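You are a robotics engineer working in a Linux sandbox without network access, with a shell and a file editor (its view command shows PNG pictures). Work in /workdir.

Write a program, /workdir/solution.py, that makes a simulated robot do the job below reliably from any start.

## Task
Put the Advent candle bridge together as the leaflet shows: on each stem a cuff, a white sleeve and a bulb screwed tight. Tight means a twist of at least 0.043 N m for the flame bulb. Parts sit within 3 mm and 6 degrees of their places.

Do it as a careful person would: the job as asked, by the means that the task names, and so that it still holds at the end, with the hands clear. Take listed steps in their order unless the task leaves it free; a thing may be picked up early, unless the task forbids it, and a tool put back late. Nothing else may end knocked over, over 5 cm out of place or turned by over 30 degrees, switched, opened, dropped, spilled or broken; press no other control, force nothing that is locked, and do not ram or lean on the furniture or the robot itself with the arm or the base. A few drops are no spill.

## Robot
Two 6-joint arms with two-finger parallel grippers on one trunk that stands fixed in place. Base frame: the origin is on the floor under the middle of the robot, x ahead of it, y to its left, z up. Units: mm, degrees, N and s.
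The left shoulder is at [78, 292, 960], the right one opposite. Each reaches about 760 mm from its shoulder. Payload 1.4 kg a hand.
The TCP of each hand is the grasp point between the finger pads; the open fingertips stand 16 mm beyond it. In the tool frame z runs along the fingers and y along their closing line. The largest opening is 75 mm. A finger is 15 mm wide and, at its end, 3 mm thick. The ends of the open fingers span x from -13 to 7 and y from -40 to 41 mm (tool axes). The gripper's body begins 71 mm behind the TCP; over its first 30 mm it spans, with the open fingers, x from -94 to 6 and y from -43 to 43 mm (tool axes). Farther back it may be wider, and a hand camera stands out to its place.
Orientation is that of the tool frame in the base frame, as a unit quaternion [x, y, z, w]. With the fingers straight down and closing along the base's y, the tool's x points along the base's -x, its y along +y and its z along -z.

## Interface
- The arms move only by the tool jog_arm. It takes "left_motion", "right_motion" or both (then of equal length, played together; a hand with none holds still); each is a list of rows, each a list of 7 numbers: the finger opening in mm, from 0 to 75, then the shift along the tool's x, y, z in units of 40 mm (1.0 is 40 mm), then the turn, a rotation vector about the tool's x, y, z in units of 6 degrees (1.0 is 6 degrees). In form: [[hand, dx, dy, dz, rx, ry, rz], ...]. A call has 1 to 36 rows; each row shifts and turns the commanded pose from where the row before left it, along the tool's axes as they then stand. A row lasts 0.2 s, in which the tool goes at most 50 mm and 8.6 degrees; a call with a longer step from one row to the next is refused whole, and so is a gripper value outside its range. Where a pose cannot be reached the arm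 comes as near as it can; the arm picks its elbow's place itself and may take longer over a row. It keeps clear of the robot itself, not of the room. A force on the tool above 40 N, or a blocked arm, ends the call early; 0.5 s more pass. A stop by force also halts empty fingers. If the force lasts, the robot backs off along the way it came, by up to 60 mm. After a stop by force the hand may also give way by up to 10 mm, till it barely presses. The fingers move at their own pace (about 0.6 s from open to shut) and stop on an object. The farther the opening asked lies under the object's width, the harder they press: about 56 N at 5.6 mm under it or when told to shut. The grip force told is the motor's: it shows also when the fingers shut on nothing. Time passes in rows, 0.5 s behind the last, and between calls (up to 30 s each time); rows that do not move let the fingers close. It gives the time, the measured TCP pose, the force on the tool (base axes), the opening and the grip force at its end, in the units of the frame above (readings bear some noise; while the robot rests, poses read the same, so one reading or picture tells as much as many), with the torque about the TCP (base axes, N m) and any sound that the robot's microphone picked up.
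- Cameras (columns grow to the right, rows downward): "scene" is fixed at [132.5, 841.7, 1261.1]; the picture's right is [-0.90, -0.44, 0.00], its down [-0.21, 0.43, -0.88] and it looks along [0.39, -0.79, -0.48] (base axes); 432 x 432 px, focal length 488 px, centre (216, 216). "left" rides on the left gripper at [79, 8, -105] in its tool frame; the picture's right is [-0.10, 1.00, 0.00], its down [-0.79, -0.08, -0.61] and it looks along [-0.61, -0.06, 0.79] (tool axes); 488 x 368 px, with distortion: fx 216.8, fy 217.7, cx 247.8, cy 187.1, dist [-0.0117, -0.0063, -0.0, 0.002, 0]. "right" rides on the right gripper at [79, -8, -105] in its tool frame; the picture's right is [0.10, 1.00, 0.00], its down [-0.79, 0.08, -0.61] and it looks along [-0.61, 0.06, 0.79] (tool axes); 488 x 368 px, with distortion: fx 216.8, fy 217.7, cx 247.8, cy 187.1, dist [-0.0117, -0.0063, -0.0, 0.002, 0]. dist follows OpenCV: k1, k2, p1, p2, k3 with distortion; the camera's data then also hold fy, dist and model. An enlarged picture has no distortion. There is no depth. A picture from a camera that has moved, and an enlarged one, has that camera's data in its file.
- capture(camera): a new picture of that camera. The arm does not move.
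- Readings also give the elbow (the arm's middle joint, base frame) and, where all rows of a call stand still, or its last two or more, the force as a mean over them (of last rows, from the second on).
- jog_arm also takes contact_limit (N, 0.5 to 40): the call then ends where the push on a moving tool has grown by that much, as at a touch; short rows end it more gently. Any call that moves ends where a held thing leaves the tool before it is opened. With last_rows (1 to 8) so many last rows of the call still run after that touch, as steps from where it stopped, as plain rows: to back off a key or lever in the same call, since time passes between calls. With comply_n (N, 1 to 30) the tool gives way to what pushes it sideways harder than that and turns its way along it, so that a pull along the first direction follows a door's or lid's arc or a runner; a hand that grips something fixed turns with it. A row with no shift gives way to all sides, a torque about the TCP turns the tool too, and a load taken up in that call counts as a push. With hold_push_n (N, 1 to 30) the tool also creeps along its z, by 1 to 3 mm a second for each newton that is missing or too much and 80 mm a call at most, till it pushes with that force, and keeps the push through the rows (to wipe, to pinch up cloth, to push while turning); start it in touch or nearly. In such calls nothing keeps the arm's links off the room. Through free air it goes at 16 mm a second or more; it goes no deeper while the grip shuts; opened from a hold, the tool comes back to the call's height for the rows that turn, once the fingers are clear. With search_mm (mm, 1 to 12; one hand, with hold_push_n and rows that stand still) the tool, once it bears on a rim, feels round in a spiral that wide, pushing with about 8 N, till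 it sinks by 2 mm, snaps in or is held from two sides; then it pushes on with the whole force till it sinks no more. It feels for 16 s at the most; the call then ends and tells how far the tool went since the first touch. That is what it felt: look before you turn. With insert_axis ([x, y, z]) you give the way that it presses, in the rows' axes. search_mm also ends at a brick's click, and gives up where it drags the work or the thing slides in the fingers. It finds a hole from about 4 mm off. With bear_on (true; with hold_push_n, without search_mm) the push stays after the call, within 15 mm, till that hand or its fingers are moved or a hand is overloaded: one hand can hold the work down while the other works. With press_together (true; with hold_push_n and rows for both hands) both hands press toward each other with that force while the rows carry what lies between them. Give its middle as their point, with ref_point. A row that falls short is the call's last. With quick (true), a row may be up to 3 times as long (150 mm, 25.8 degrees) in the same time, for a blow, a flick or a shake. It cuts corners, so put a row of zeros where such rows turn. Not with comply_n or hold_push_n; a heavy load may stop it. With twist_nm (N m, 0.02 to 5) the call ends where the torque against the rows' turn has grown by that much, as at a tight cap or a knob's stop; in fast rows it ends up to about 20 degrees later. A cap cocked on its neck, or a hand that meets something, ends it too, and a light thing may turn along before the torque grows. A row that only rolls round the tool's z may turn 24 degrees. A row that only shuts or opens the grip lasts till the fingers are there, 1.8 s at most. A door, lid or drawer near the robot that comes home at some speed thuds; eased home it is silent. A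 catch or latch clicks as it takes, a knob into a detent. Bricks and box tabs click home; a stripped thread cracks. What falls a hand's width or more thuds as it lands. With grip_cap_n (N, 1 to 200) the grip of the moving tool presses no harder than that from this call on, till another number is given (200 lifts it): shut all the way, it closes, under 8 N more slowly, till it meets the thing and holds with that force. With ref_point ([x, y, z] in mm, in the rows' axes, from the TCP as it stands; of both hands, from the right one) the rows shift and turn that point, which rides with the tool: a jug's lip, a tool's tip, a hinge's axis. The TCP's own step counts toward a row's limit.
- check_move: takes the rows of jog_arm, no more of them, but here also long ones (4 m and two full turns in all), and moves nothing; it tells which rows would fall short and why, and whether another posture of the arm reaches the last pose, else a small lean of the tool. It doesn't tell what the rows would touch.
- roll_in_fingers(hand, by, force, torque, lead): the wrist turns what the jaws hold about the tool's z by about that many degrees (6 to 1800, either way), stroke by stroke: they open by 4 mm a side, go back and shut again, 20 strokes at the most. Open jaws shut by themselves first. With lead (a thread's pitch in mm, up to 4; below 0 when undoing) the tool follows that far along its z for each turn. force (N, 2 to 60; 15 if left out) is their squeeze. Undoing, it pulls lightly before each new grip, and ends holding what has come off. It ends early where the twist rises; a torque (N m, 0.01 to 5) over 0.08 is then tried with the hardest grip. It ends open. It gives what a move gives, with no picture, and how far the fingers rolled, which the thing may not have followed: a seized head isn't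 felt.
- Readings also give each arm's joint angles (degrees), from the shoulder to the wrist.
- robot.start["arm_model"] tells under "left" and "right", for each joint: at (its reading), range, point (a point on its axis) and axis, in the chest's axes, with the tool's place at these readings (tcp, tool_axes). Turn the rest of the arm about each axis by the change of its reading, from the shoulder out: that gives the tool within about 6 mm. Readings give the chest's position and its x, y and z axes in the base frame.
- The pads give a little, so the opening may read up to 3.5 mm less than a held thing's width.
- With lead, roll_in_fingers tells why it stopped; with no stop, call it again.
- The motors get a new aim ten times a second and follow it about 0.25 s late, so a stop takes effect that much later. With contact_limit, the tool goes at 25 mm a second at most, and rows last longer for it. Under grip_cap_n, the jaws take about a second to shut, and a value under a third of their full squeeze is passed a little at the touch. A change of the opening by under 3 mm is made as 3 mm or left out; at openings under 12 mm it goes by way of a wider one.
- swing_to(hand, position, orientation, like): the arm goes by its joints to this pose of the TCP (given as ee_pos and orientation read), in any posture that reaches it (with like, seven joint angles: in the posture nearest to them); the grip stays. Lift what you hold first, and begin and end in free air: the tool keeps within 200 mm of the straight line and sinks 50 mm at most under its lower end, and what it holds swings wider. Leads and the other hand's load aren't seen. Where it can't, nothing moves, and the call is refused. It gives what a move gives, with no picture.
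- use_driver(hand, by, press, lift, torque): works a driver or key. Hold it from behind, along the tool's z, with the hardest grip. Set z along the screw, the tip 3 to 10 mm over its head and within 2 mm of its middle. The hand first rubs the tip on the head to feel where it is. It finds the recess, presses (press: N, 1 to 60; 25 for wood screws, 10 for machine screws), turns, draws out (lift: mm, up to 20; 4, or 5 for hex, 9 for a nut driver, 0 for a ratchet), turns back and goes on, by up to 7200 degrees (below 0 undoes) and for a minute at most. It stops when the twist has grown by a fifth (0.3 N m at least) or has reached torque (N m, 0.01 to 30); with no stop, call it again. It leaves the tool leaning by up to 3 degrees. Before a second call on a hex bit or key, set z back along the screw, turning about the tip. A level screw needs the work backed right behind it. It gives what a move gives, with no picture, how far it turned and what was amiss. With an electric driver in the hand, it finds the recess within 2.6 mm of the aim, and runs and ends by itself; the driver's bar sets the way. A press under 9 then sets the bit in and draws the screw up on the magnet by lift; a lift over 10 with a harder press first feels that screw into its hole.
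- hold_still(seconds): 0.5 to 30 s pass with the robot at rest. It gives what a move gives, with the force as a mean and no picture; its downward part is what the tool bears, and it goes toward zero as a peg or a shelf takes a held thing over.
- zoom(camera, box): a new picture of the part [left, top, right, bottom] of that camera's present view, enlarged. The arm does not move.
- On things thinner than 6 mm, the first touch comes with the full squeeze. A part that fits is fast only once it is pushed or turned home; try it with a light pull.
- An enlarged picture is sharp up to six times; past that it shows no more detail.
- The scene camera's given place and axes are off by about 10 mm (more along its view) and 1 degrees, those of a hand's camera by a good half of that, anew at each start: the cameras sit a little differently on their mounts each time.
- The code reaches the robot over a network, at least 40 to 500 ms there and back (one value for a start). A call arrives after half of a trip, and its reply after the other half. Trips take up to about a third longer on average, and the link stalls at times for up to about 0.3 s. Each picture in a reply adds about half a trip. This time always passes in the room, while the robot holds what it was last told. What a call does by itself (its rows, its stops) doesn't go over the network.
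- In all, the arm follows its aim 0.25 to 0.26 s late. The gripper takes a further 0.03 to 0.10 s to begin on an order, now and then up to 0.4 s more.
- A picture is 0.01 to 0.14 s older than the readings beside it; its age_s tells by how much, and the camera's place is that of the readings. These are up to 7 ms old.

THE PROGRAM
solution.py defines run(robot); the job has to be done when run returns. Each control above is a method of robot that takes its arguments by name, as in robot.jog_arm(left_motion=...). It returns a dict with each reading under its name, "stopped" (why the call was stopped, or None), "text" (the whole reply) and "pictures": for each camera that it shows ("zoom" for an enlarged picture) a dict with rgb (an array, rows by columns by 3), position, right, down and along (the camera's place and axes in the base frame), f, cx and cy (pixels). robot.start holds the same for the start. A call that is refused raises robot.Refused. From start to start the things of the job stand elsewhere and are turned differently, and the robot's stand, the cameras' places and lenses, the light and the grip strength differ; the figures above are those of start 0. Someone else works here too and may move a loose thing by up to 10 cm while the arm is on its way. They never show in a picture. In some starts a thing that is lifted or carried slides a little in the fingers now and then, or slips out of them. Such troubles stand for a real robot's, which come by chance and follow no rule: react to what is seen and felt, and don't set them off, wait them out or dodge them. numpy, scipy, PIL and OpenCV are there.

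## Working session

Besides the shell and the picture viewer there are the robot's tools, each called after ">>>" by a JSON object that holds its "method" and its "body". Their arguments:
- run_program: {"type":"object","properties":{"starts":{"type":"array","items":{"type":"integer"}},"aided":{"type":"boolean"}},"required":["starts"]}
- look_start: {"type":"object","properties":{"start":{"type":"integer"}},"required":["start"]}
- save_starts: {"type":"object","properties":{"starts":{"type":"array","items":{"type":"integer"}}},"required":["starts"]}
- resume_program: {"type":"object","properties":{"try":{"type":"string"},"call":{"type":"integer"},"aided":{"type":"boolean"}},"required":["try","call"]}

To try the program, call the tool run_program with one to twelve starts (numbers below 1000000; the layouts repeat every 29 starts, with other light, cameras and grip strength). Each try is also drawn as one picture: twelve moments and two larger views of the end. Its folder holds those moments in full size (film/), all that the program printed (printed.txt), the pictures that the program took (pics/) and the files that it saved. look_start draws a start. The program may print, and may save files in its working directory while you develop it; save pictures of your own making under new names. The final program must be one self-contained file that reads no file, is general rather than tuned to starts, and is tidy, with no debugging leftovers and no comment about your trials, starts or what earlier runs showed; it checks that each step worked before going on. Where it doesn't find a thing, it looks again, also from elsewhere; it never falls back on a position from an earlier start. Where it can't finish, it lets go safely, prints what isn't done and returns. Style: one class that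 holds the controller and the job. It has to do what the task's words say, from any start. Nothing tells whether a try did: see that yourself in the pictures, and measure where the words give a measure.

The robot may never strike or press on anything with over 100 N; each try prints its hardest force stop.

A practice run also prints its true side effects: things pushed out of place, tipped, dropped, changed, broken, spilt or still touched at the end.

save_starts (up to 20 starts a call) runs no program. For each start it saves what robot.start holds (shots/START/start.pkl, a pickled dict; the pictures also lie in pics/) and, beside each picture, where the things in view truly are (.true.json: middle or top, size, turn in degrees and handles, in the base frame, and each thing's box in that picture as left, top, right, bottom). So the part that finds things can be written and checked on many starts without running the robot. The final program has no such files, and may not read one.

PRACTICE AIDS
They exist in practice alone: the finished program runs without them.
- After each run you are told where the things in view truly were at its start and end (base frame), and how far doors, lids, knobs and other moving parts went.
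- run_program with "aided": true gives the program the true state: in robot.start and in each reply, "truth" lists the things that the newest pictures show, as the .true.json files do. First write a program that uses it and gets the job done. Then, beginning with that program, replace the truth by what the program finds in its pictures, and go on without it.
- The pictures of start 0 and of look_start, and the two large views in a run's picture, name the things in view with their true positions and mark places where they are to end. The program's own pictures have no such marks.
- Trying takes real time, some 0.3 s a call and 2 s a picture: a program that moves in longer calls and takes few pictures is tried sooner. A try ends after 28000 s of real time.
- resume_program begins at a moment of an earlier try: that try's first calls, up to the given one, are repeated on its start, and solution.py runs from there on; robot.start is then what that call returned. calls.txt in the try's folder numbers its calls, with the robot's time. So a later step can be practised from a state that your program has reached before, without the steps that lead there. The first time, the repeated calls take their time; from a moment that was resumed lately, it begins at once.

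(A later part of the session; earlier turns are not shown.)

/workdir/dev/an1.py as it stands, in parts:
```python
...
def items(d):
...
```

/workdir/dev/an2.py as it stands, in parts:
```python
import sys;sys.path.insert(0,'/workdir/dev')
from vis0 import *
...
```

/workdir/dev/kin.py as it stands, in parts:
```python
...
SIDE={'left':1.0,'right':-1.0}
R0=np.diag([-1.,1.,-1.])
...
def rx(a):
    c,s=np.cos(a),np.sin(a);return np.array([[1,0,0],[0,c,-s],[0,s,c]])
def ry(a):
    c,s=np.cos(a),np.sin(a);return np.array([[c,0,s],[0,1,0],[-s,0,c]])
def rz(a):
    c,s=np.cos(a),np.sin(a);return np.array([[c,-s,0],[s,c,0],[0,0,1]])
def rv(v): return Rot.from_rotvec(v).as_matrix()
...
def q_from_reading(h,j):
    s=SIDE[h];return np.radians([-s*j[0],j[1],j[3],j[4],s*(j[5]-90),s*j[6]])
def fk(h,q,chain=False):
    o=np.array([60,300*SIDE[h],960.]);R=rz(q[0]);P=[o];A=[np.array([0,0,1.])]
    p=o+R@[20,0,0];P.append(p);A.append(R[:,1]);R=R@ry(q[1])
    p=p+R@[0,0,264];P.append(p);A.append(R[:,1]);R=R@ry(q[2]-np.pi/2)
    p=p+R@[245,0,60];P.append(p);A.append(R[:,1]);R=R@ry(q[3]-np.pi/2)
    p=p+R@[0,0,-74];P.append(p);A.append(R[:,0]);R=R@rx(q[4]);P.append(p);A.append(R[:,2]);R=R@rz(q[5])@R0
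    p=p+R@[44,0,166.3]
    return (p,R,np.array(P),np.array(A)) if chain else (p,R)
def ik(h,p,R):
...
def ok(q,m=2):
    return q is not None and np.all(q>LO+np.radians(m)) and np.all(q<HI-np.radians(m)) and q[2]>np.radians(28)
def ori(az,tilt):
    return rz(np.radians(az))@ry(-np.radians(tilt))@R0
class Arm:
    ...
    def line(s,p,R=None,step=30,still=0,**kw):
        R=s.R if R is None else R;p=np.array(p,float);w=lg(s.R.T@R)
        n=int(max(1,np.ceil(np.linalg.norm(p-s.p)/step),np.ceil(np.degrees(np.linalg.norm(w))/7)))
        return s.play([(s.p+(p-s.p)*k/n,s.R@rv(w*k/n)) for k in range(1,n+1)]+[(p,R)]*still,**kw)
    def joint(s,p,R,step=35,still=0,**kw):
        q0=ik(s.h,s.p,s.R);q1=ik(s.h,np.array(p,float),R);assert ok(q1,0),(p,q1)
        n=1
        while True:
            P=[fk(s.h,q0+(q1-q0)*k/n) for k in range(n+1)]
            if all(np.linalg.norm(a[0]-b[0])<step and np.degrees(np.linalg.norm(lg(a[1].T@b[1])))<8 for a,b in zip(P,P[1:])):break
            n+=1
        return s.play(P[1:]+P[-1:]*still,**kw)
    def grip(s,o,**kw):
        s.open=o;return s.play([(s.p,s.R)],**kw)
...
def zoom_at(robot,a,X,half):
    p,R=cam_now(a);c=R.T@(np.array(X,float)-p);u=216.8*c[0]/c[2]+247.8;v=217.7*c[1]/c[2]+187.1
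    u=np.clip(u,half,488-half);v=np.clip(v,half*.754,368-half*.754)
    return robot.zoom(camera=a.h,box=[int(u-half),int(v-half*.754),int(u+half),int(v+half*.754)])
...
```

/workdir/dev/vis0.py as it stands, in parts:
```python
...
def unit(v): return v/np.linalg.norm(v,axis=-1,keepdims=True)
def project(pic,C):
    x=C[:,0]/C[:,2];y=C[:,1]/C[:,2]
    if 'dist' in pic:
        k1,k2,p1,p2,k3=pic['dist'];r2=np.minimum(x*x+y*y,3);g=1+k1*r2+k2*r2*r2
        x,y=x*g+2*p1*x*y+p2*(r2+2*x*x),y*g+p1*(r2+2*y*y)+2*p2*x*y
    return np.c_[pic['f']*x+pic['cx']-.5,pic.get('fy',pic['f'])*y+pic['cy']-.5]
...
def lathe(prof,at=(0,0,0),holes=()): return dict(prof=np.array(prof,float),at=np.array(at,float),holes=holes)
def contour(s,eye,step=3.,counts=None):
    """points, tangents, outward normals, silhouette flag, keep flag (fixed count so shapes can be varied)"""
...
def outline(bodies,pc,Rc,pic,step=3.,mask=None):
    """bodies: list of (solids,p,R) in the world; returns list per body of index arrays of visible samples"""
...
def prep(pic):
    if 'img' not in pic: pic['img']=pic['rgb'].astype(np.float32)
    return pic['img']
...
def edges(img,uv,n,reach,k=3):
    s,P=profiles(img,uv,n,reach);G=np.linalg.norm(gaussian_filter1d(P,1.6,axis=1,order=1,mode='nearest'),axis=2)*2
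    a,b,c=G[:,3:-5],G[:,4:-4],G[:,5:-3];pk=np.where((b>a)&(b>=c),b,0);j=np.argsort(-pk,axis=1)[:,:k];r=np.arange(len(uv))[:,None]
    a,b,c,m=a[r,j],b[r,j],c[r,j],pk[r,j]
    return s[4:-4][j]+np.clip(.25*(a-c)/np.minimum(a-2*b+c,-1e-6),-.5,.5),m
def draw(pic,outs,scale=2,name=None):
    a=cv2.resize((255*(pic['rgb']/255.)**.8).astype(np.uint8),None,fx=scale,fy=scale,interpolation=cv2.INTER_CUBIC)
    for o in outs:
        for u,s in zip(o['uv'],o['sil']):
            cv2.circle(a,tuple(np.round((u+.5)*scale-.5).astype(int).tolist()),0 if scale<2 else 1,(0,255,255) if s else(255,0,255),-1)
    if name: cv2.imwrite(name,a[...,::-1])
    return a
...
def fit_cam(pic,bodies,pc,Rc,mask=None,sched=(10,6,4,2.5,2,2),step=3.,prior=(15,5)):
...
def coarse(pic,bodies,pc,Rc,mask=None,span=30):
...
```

```bash
cd /workdir
cat > dev/ex4.py <<'E'
import pickle
def run(robot):
    L=Arm(robot,'left');Rr=Arm(robot,'right');data=[];rng=np.random.default_rng(2)
    def keep(r,tag,a):
        data.append(dict(tag=tag,h=a.h,pic=list(r['pictures'].values())[0],read={k:v for k,v in a.last.items() if k not in('pictures','text','truth')},truth=r['truth']))
    for a in (L,Rr):
        for o in (75,50,25,0):
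            a.grip(o);a.line(a.p,still=2)
            keep(robot.zoom(camera=a.h,box=[160,110,330,238]),'fingers',a)
    L.grip(75)
    P=np.array([400,130,960.])
    def look(X,dist):
        best=None
        for i in range(3000):
            p=np.array([rng.uniform(230,450),rng.uniform(-250,50),rng.uniform(980,1150)])
            R=rz(np.radians(rng.uniform(20,140)))@ry(-np.radians(rng.uniform(-15,35)))@rx(np.radians(rng.uniform(-20,20)))@R0
            if not ok(ik('right',p,R),5):continue
            c=p+R@[79,-8,-105];d=R.T@(X-c);n=np.linalg.norm(d)
            cost=abs(n-dist)/30+np.degrees(np.arccos(d@[-0.2,0,0.98]/n))/4+((X-c)[2]/n+0.8)*10
            if best is None or cost<best[0]:best=(cost,p,R)
        return best
    c,p,R=look(P+[-30,40,30],330);print(c,p)
    Rr.joint(p,R,still=2);n=0
    while n<22:
        R=rz(np.radians(rng.uniform(-110,10)))@ry(-np.radians(rng.uniform(10,85)))@rz(np.radians(rng.uniform(-130,130)))@R0
        p=P+rng.uniform(-10,10,3)
        if not ok(ik('left',p,R),5):continue
        q0=ik('left',L.p,L.R);q1=ik('left',p,R);bad=False
        for t in np.linspace(0,1,20):
            a,b=fk('left',q0+(q1-q0)*t);X=a+np.array([[0,0,16],[79,0,-105],[-94,40,-71],[-94,-40,-71]])@b.T
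            bad|=bool(np.any((X[:,2]<915)&(X[:,1]<90)) or X[:,2].min()<860)
        if bad:continue
        L.joint(p,R,still=2);Rr.last=L.last;n+=1
        keep(robot.capture(camera='left'),'self',L)
        keep(zoom_at(robot,Rr,p+R@[-10,0,-80],130),'far',Rr)
        keep(zoom_at(robot,Rr,p+R@[-10,0,-20],55),'near',Rr)
    keep(robot.capture(camera='right'),'self',Rr)
    Rr.joint([275,-446,980],ori(0,0))
    L.joint([330,300,960],ori(0,0))
    for X,az,t in (([509,478,748],0,20),([509,478,748],70,10),([579,240,747],-10,20),([430,439,755],20,-10),([407,284,818],0,-10)):
        X=np.array(X,float);R=ori(az,t);p=X+R@[25,0,-60];p[2]=max(p[2],860)
        if not ok(ik('left',p,R)):print('no',X);continue
        L.line(L.p*[1,1,0]+[0,0,900]);L.joint(p*[1,1,0]+[0,0,900] if ok(ik('left',p*[1,1,0]+[0,0,900],R)) else p,R);L.line(p,still=2)
        keep(robot.capture(camera='left'),'self',L);keep(zoom_at(robot,L,X,45),'part',L)
    pickle.dump(data,open('data.pkl','wb'))
E
cat dev/kin.py dev/ex4.py > solution.py
```

```text
(no output)
```

>>> {"method": "run_program", "body": {"starts": [0], "aided": true}}

```text
start 0: the program ran to its end; ended at 157 s after 142 calls; force stops 0; side effects: none; picture: runs/007_start0/film.png
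truly, at the start (base frame, mm): stepped candle base middle [470.0, 3.0, 817.0], turned 171.0 degrees; candle cuff middle [430.0, 439.0, 755.0], turned 78.0 degrees; candle sleeve middle [623.0, 431.0, 775.0], turned 33.0 degrees; candle cuff middle [560.0, 360.0, 755.0], turned 99.0 degrees; candle sleeve middle [407.0, 284.0, 783.0], turned -78.0 degrees; candle cuff middle [329.0, 262.0, 754.0], turned 114.0 degrees; candle sleeve middle [452.0, 322.0, 783.0], turned -46.0 degrees; candle cuff middle [543.0, -184.0, 755.0], turned -106.0 degrees; candle sleeve middle [329.0, -376.0, 775.0], turned -4.0 degrees; candle cuff middle [553.0, -379.0, 753.0], turned 7.0 degrees; candle sleeve middle [622.0, -249.0, 783.0], turned 76.0 degrees; flame bulb middle [509.0, 478.0, 748.0], turned 80.0 degrees; flame bulb middle [579.0, 240.0, 747.0], turned 93.0 degrees; flame bulb middle [306.0, 312.0, 748.0], turned -129.0 degrees; flame bulb middle [601.0, -145.0, 747.0], turned 126.0 degrees; flame bulb middle [415.0, -272.0, 755.0], turned 8.0 degrees
truly, at the end (base frame, mm): stepped candle base middle [470.0, 3.0, 817.0], turned 171.0 degrees; candle cuff middle [430.0, 439.0, 755.0], turned 78.0 degrees; candle sleeve middle [623.0, 431.0, 775.0], turned 33.0 degrees; candle cuff middle [560.0, 360.0, 755.0], turned 99.0 degrees; candle sleeve middle [407.0, 284.0, 783.0], turned -78.0 degrees; candle cuff middle [329.0, 262.0, 754.0], turned 114.0 degrees; candle sleeve middle [452.0, 322.0, 783.0], turned -46.0 degrees; candle cuff middle [543.0, -184.0, 755.0], turned -106.0 degrees; candle sleeve middle [329.0, -376.0, 775.0], turned -4.0 degrees; candle cuff middle [553.0, -379.0, 753.0], turned 7.0 degrees; candle sleeve middle [622.0, -249.0, 783.0],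 turned 76.0 degrees; flame bulb middle [509.0, 478.0, 748.0], turned 80.0 degrees; flame bulb middle [579.0, 240.0, 747.0], turned 93.0 degrees; flame bulb middle [306.0, 312.0, 748.0], turned -129.0 degrees; flame bulb middle [601.0, -145.0, 747.0], turned 126.0 degrees; flame bulb middle [415.0, -272.0, 755.0], turned 8.0 degrees
7.373280102261781 [ 351.23578255   -4.83273292 1101.48018026]
```

```bash
cd /workdir; cat > tmp/f.py <<'E'
import pickle,cv2,numpy as np
D=pickle.load(open('/workdir/runs/007_start0/data.pkl','rb'))
def g(d,s): return cv2.resize((255*(d['pic']['rgb']/255.)**.6).astype(np.uint8),None,fx=s,fy=s,interpolation=cv2.INTER_AREA)
ims=[g(d,.55) for d in D if d['tag']=='far']
ims+= [ims[0]*0]*(24-len(ims))
cv2.imwrite('/workdir/tmp/a.png',np.vstack([np.hstack(ims[i:i+6]) for i in range(0,24,6)])[...,::-1])
ims=[g(d,1) for d in D if d['tag']=='part'];ims+=[g(D[0],1),g(D[1],1),g(D[4],1)];ims=ims[:6]
cv2.imwrite('/workdir/tmp/b.png',np.vstack([np.hstack(ims[i:i+3]) for i in range(0,6,3)])[...,::-1])
E
python3 tmp/f.py
```

```text
(no output)
```

View /workdir/tmp/a.png

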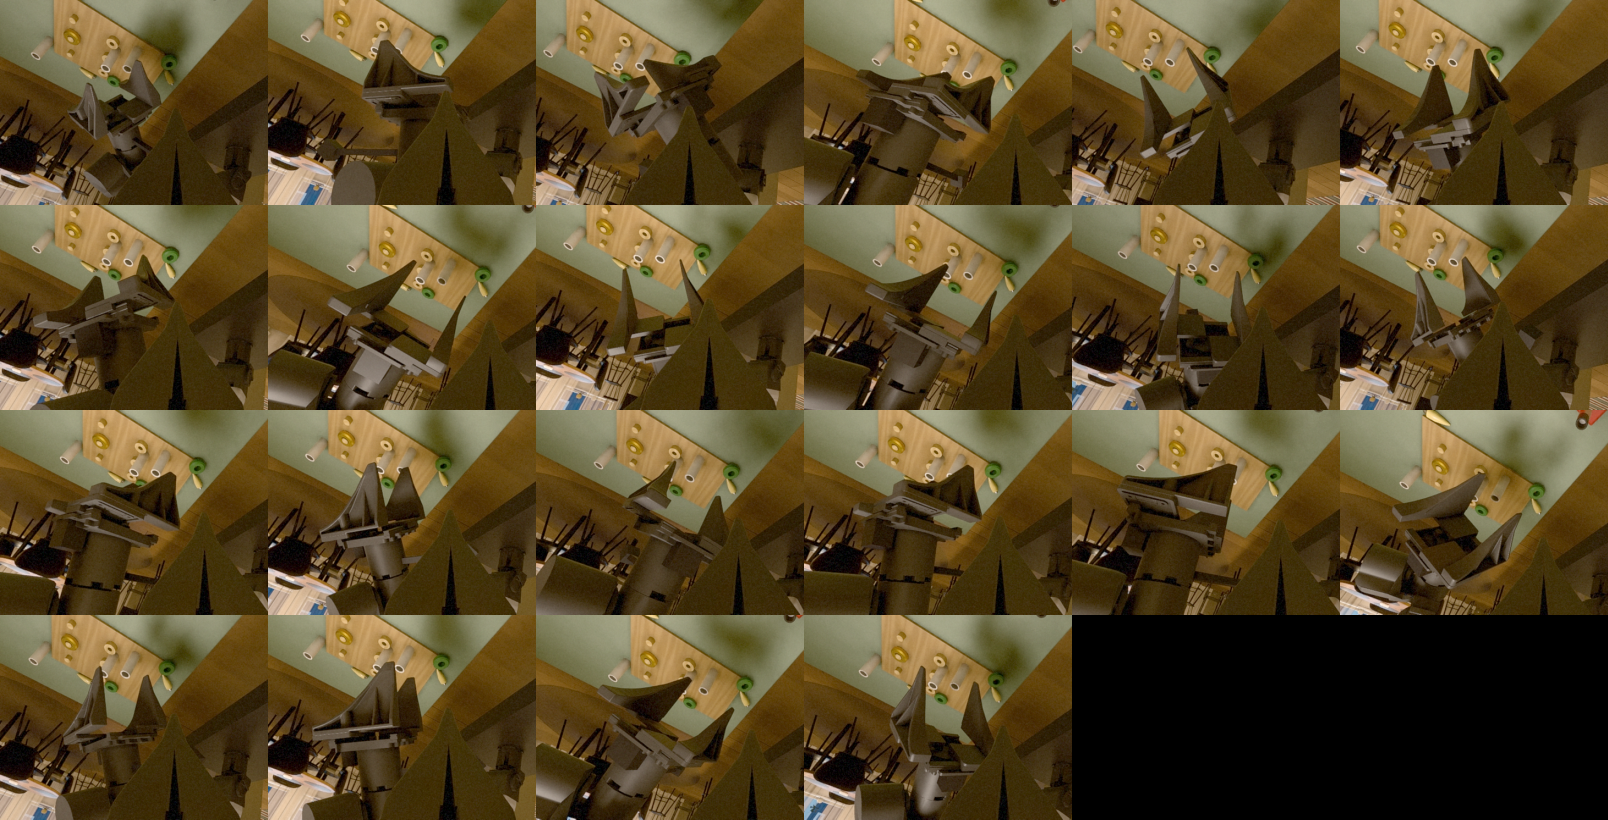

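View /workdir/tmp/b.png

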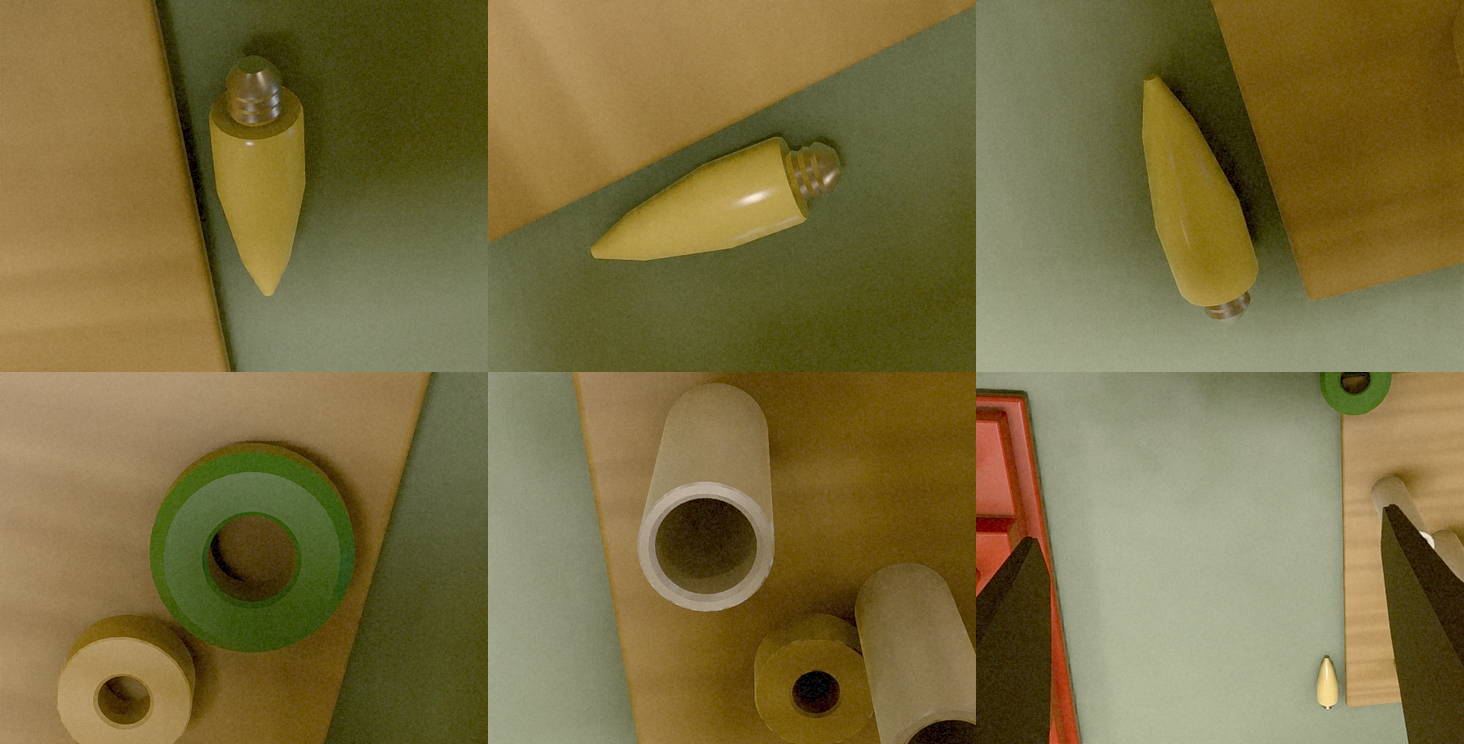

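```bash
cd /workdir; cat > dev/cal0.py <<'E'
import sys;sys.path.insert(0,'/workdir/dev')
from vis0 import *
from an2 import *
def gravity(h,q):
    p,R,P,A=fk(h,q,True);g=np.array([0,0,-9.81e-3])
    ms=[(1,(P[1]+P[2])/2,1.47),(2,(P[2]+P[3])/2,1.0),(3,P[4],.47),(4,p+R@[-44,0,-135],.4),(5,p+R@[-35,0,-85],.6)]
    return np.array([sum(np.cross(c-P[j],m*g)@A[j] for k,c,m in ms if k>=j) for j in range(6)])
CAL={'left':np.array([0.02,-0.56,0.34,1.32,-0.36,-1.6,-4.71,3.78,3.12,0.03,0.31,-0.06,0,0.05,0.03,0.15,0.55,-0.01,0,-0.06,0.04,0.14,0.11,0.13,8.08,-0.56,-2.72,0.11,-0.49]),
'right':np.array([0.69,0.02,-0.97,4.52,-2.67,-3.1,-3.61,0.14,2.6,0.21,0.07,0.06,0,0.04,0.2,0.23,1.55,0.01,0,0,-0.1,0.12,-0.01,0.21,17.76,1.28,-2.6,0.04,-0.71])}
CM={'left':(np.array([78.78,7.18,-105.02]),np.array([[-0.096,-0.787,-0.6095],[0.9954,-0.0762,-0.0584],[-0.0005,-0.6123,0.7907]])),'right':(np.array([78.62,-8.42,-103.5]),np.array([[0.0989,-0.7868,-0.6092],[0.9951,0.078,0.0607],[-0.0002,-0.6122,0.7907]]))}
def true_tool(h,read):
    x=CAL[h];q=q_from_reading(h,read[h+'_joint angles']);g=gravity(h,q);p,R=fk(h,q+np.radians(x[:6]+x[12:18]*g+x[18:24]*np.tanh(g/.05)))
    o=np.array([60,300*SIDE[h],960]);Q=rv(np.radians(np.r_[x[27:29],0]));return o+Q@(p-o)+x[24:27],Q@R
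def true_cam(h,read):
    p,R=true_tool(h,read);x=CAL[h];return p+R@(CM[h][0]+x[6:9]),R@rv(np.radians(x[9:12]))@CM[h][1]
E
cat > tmp/f.py <<'E'
import sys;sys.path.insert(0,'/workdir/dev')
from cal0 import *
D=pickle.load(open('/workdir/runs/007_start0/data.pkl','rb'))
F=[d for d in D if d['tag']=='far']
def rect(d,ax,val,s=2.5):
    pc,Rc=true_cam('right',d['read']);p,R=true_tool('left',d['read'])
    a=np.arange(-120,110,1/s);b=np.arange(-230,30,1/s);Bz,A=np.meshgrid(b,a,indexing='ij')
    X=np.c_[A.ravel(),val+0*A.ravel(),Bz.ravel()] if ax=='y' else np.c_[val+0*A.ravel(),A.ravel(),Bz.ravel()]
    U=project(d['pic'],(X@R.T+p-pc)@Rc).astype(np.float32).reshape(*A.shape,2)
    im=(255*(cv2.remap(d['pic']['rgb'],U[...,0],U[...,1],cv2.INTER_CUBIC)/255.)**.5).astype(np.uint8);o=im.copy()
    for v in range(-120,110,20): cv2.line(o,(int((v+120)*s),0),(int((v+120)*s),2000),(0,255,255));cv2.putText(im,str(v),(int((v+120)*s),10),0,.35,(255,255,255))
    for v in range(-220,30,20): cv2.line(o,(0,int((v+230)*s)),(2000,int((v+230)*s)),(0,255,255));cv2.putText(im,str(v),(0,int((v+230)*s)),0,.35,(255,255,255))
    return cv2.addWeighted(im,.8,o,.2,0)
for i,d in enumerate(F):
    pc,Rc=true_cam('right',d['read']);p,R=true_tool('left',d['read']);print(i,(R.T@(pc-p)).round())
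ims=[rect(F[1],'y',-37.5),rect(F[1],'y',0),rect(F[16],'y',37.5),rect(F[16],'y',0),rect(F[8],'x',0),rect(F[10],'x',0)]
cv2.imwrite('/workdir/tmp/a.png',np.vstack([np.hstack(ims[:3]),np.hstack(ims[3:])])[...,::-1])
E
python3 tmp/f.py
```

```text
0 [ 266. -125.  138.]
1 [-147.  254. -147.]
2 [-252.  162. -134.]
3 [-217. -206. -133.]
4 [-317.  -92.   30.]
5 [-262. -198.  -22.]
6 [-259. -130. -140.]
7 [-310.  -37.   17.]
8 [-320.  -37.   66.]
9 [-313.  -78.  -45.]
10 [-288.   50.  134.]
11 [ 277. -166.  -68.]
12 [-174. -234. -135.]
13 [ 179. -275.  -52.]
14 [-289.   95. -102.]
15 [-175. -243. -146.]
16 [  16. -264. -189.]
17 [-240. -150.  152.]
18 [ 249. -182. -120.]
19 [  97. -290.  -79.]
20 [-297. -132.  -20.]
21 [-284.  137.   65.]
```

View /workdir/tmp/a.png

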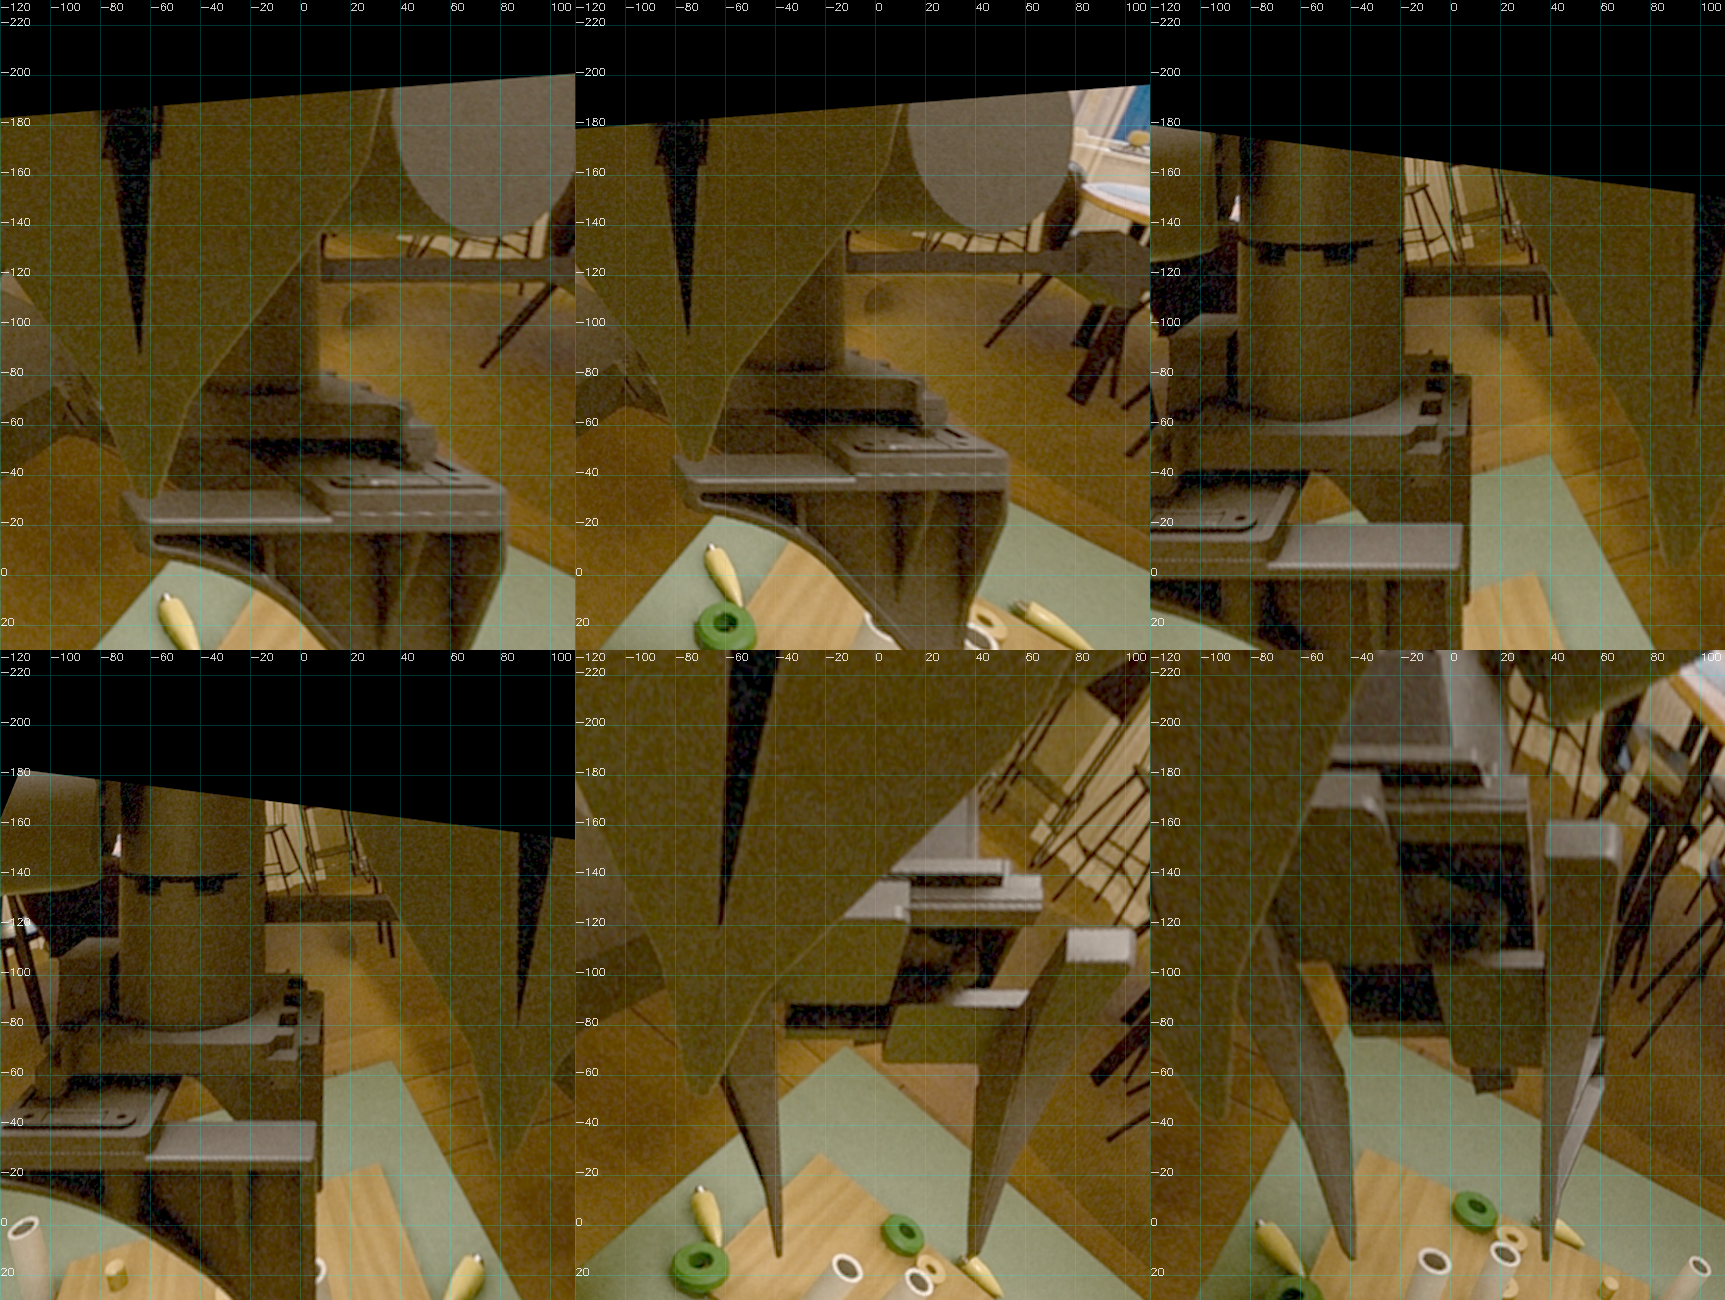

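```bash
cd /workdir; cat > tmp/f.py <<'E'
import sys;sys.path.insert(0,'/workdir/dev')
from cal0 import *
D=pickle.load(open('/workdir/runs/007_start0/data.pkl','rb'))
F=[d for d in D if d['tag']=='far'];N=[d for d in D if d['tag']=='near']
# common background
ref=dict(f=450,cx=500,cy=450);K=lambda p:np.array([[p['f'],0,p['cx']-.5],[0,p['f'],p['cy']-.5],[0,0,1]])
W=[]
for d in F:
    H=K(ref)@np.linalg.inv(K(d['pic']));im=cv2.GaussianBlur(d['pic']['rgb'],(0,0),1).astype(np.float32)
    W.append(cv2.warpPerspective(im,H,(1000,900),borderValue=(0,0,0)))
bg=np.sort(np.array(W)[...,0],0)[-2]
xs=np.arange(-110,20,1.);ys=np.arange(20,80,1.);zs=np.arange(-100,25,1.)
G=np.stack(np.meshgrid(xs,ys,zs,indexing='ij'),-1).reshape(-1,3);votes=np.zeros(len(G))
for d in F+N:
    pic=d['pic'];im=cv2.GaussianBlur(pic['rgb'],(0,0),.7).astype(np.float32);b=cv2.warpPerspective(bg,K(pic)@np.linalg.inv(K(ref)),(488,372))
    R_,G_,B_=im[...,0],im[...,1],im[...,2]
    free=((G_>75)&(B_<.85*G_))|((b>38)&(R_>.7*b)&(B_<.25*R_)&(R_>38))
    pc,Rc=true_cam('right',d['read']);p,R=true_tool('left',d['read'])
    for s in(1,-1):
        U=np.round(project(pic,((G*[1,s,1])@R.T+p-pc)@Rc)).astype(int);k=(U[:,0]>=0)&(U[:,0]<488)&(U[:,1]>=0)&(U[:,1]<372)
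        votes[k]+=free[U[k,1],U[k,0]]
V=(votes<4).reshape(len(xs),len(ys),len(zs));V[:,:17]=False
for z in list(range(20,-20,-2))+list(range(-20,-72,-5)):
    s=V[:,:,int(z+100)]
    if s.any():
        i=np.flatnonzero(s.any(1));print(z,'x',xs[i[0]],xs[i[-1]],'ymax at x',[(int(x),int(ys[np.flatnonzero(s[int(x+110)])[-1]])) for x in(-80,-60,-40,-20,-10,-5,0,3) if s[int(x+110)].any()])
for d in D[:8]:
    pic=d['pic'];g=cv2.GaussianBlur(pic['rgb'].max(2),(0,0),1)<50;n,l=cv2.connectedComponents(g.astype(np.uint8));h=d['h']
    out=[]
    for i in np.unique(l[-2]):
        if i==0: continue
        v,u=np.nonzero(l==i);t=v.min();uu=u[v<t+3].mean();r=np.array([(uu+.5-pic['cx'])/pic['f'],(t-pic['cy'])/pic['f'],1]);out.append(r)
    o=d['read'][h+'_opening'];x=CAL[h];c=CM[h][0]+x[6:9];Rm=rv(np.radians(x[9:12]))@CM[h][1]
    print(h,o,[(c+Rm@r*(7-c[0])/(Rm@r)[0]).round(2) for r in out])
E
python3 tmp/f.py
```

```text
10 x -5.0 5.0 ymax at x [(-5, 39), (0, 40), (3, 40)]
8 x -8.0 5.0 ymax at x [(-5, 40), (0, 40), (3, 40)]
6 x -9.0 5.0 ymax at x [(-5, 41), (0, 41), (3, 41)]
4 x -12.0 5.0 ymax at x [(-10, 41), (-5, 41), (0, 41), (3, 41)]
2 x -14.0 5.0 ymax at x [(-10, 42), (-5, 42), (0, 41), (3, 41)]
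0 x -15.0 6.0 ymax at x [(-10, 42), (-5, 42), (0, 42), (3, 41)]
-2 x -18.0 6.0 ymax at x [(-10, 43), (-5, 43), (0, 42), (3, 42)]
-4 x -19.0 5.0 ymax at x [(-10, 43), (-5, 43), (0, 43), (3, 42)]
-6 x -21.0 6.0 ymax at x [(-20, 42), (-10, 44), (-5, 43), (0, 43), (3, 43)]
-8 x -23.0 6.0 ymax at x [(-20, 43), (-10, 44), (-5, 44), (0, 43), (3, 43)]
-10 x -25.0 6.0 ymax at x [(-20, 44), (-10, 44), (-5, 44), (0, 44), (3, 43)]
-12 x -27.0 6.0 ymax at x [(-20, 45), (-10, 45), (-5, 44), (0, 44), (3, 44)]
-14 x -29.0 6.0 ymax at x [(-20, 46), (-10, 45), (-5, 45), (0, 45), (3, 44)]
-16 x -31.0 7.0 ymax at x [(-20, 47), (-10, 46), (-5, 46), (0, 45), (3, 45)]
-18 x -32.0 6.0 ymax at x [(-20, 48), (-10, 47), (-5, 46), (0, 46), (3, 45)]
-20 x -34.0 7.0 ymax at x [(-20, 49), (-10, 48), (-5, 47), (0, 47), (3, 46)]
-25 x -39.0 8.0 ymax at x [(-20, 51), (-10, 50), (-5, 49), (0, 49), (3, 49)]
-30 x -44.0 8.0 ymax at x [(-40, 51), (-20, 54), (-10, 52), (-5, 51), (0, 51), (3, 51)]
-35 x -50.0 10.0 ymax at x [(-40, 55), (-20, 55), (-10, 54), (-5, 54), (0, 53), (3, 53)]
-40 x -58.0 8.0 ymax at x [(-40, 57), (-20, 57), (-10, 57), (-5, 56), (0, 55), (3, 55)]
-45 x -65.0 10.0 ymax at x [(-60, 58), (-40, 61), (-20, 59), (-10, 59), (-5, 58), (0, 58), (3, 57)]
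-50 x -82.0 10.0 ymax at x [(-80, 54), (-60, 61), (-40, 64), (-20, 61), (-10, 61), (-5, 60), (0, 59), (3, 59)]
-55 x -92.0 10.0 ymax at x [(-80, 66), (-60, 68), (-40, 67), (-20, 64), (-10, 63), (-5, 62), (0, 62), (3, 61)]
-60 x -95.0 10.0 ymax at x [(-80, 69), (-60, 70), (-40, 68), (-20, 66), (-10, 66), (-5, 66), (0, 63), (3, 62)]
-65 x -94.0 8.0 ymax at x [(-80, 66), (-60, 79), (-40, 71), (-20, 66), (-10, 65), (-5, 64), (0, 63), (3, 61)]
-70 x -81.0 7.0 ymax at x [(-80, 55), (-60, 74), (-40, 63), (-20, 71), (-10, 60)]
left 75.0 [array([ 7.  , 39.24, 13.58]), array([  7.  , -39.29,  12.81])]
left 50.1 [array([ 7.  , 26.55, 13.16]), array([  7.  , -26.57,  12.5 ])]
left 24.9 [array([ 7.  , 14.17, 13.09]), array([  7.  , -14.2 ,  12.63])]
left 0.0 [array([ 7.  , -0.05, 12.88])]
right 75.0 [array([  7.  , -39.61,  14.39]), array([ 7.  , 37.93, 14.9 ]), array([  7.  ,   5.92, -44.47])]
right 50.1 [array([  7.  , -27.26,  14.44]), array([ 7.  , 25.48, 14.96]), array([  7.  ,   5.92, -44.3 ])]
right 24.9 [array([  7.  , -14.9 ,  14.47]), array([ 7.  , 13.05, 14.99])]
right 0.0 [array([ 7.  , -0.97, 14.74])]
```

```bash
cd /workdir
cat > tmp/f.py <<'E'
import sys;sys.path.insert(0,'/workdir/dev')
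from cal0 import *
D=pickle.load(open('/workdir/runs/007_start0/data.pkl','rb'))
P=[d for d in D if d['tag']=='part']
def frame(a):
    a=unit(np.array(a,float));x=unit(np.cross([0.01,1,.3],a));return np.c_[x,np.cross(a,x),a]
def bulb(p):
    g=lathe([(p[0],10),(p[1],p[2]),(p[3],p[4]),(p[5],53)],(0,0,-26.5));g['p0']=np.array([(8,10),(8,24),(4,44),(1,53.)])
    t=lathe([(p[6],10-p[9]),(p[7],p[8]),(p[7],10)],(0,0,-26.5));t['p0']=np.array([(2.5,0),(4.7,4),(4.7,10.)]);return [g,t]
def cuffs(p):
    c=lathe([(p[0],-7),(20,-p[1]),(20,p[1]),(p[0],7)],holes=[(p[2],7,1),(p[3],6.2,1)]);c['p0']=np.array([(17,-7),(20,-4),(20,4),(17,7.)]);return [c]
def sleeves(p):
    c=lathe([(11,-35),(11,35)],holes=[(p[0],35,1),(p[1],34.3,1)]);return [c]
def job(shape,par,views):
    cams=[]
    for d,p,R in views:
        pic=d['pic'];pc,Rc=true_cam('left',d['read']);B=[(shape(par),np.array(p,float),R)];Rc=coarse(pic,B,pc,Rc,None,4)
        pc,Rc,o,q,n,H=fit_cam(pic,B,pc,Rc,None,(20,14,10,8,6,4,3),1.5,(5,3));cams.append((pc,Rc));print(q,n,pc-true_cam('left',d['read'])[0])
    for it in range(4):
        obs=[]
        for (d,p,R),(pc,Rc) in zip(views,cams):
            o=outline([(shape(par),np.array(p,float),R)],pc,Rc,d['pic'],1.)[0];dd,m=edges(prep(d['pic']),o['uv'],o['n'],(6,4,3,2)[it],1);k=m[:,0]>2.5
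            obs.append((o['i'][k],(o['uv']+o['n']*dd)[k],o['n'][k]))
        def f(x):
            S=shape(x);r=[]
            for j,((d,pb,Rb),(pc,Rc),(i,u,n)) in enumerate(zip(views,cams,obs)):
                y=x[len(par)+6*j:][:6];p=pc+y[:3];R=rv(np.radians(y[3:]))@Rc
                X=np.vstack([contour(s,Rb.T@(p-pb),1.)[0] for s in S])[i]@Rb.T+pb;r+=[((project(d['pic'],(X-p)@R)-u)*n).sum(1),y*.02]
            return np.concatenate(r)
        s=least_squares(f,np.r_[par,np.zeros(6*len(views))],loss='cauchy',f_scale=.6,max_nfev=12)
        cams=[(pc+y[:3],rv(np.radians(y[3:]))@Rc) for (pc,Rc),y in zip(cams,s.x[len(par):].reshape(-1,6))];par=s.x[:len(par)];print(par,np.median(abs(s.fun)))
    return [draw(d['pic'],outline([(shape(par),np.array(p,float),R)],*c,d['pic'],1.),1) for (d,p,R),c in zip(views,cams)]
a=np.radians(-10);b=np.radians(183)
ims=job(bulb,[8.5,8,26,4.2,44,1,2.4,4.7,4,10],[(P[0],[509,478,748],frame([np.cos(a),np.sin(a),-.03])),(P[1],[509,478,748],frame([np.cos(a),np.sin(a),-.03])),(P[2],[579,240,747],frame([np.cos(b),np.sin(b),-.1]))])
ims+=job(cuffs,[17,4,9.5,8.8],[(P[3],[430,439,755],np.eye(3))])
ims+=job(sleeves,[9.7,8.8],[(P[4],[407,284,783],np.eye(3))])
ims.append(ims[0]*0)
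cv2.imwrite('/workdir/tmp/a.png',np.vstack([np.hstack(ims[:3]),np.hstack(ims[3:])])[...,::-1])
E
python3 tmp/f.py
```

```text
0.30526315789473685 95 [-1.85  1.95  0.56]
0.43010752688172044 93 [ 2.44  0.28 -0.97]
0.44086021505376344 93 [-0.47 -1.56 -4.66]
[ 8.46  8.48 25.57  4.92 43.42  1.17  2.46  4.69  3.21  9.16] 0.27148144080208314
[ 8.27  8.47 25.32  4.9  43.37  1.16  2.54  4.56  3.26  8.92] 0.2586923994761996
[ 8.24  8.49 25.22  4.95 43.23  1.15  2.54  4.58  3.34  8.84] 0.23817231140739364
[ 8.22  8.5  25.2   4.95 43.3   1.14  2.53  4.61  3.33  8.84] 0.2215021979773333
0.967741935483871 93 [-0.98  0.39 -2.25]
[17.01  3.97  9.58  9.48] 0.16018566253674443
[17.01  3.95  9.58  9.61] 0.1631961832227532
[17.    3.95  9.58  9.62] 0.14884354629240582
[17.01  3.93  9.58  9.6 ] 0.14177754909499246
0.9782608695652174 138 [ 1.85 -0.85 -4.57]
[9.18 8.16] 0.1945213154641422
[9.22 8.19] 0.14036087873971814
[9.23 8.19] 0.14773481713027337
[9.19 8.15] 0.17915487506527217
```

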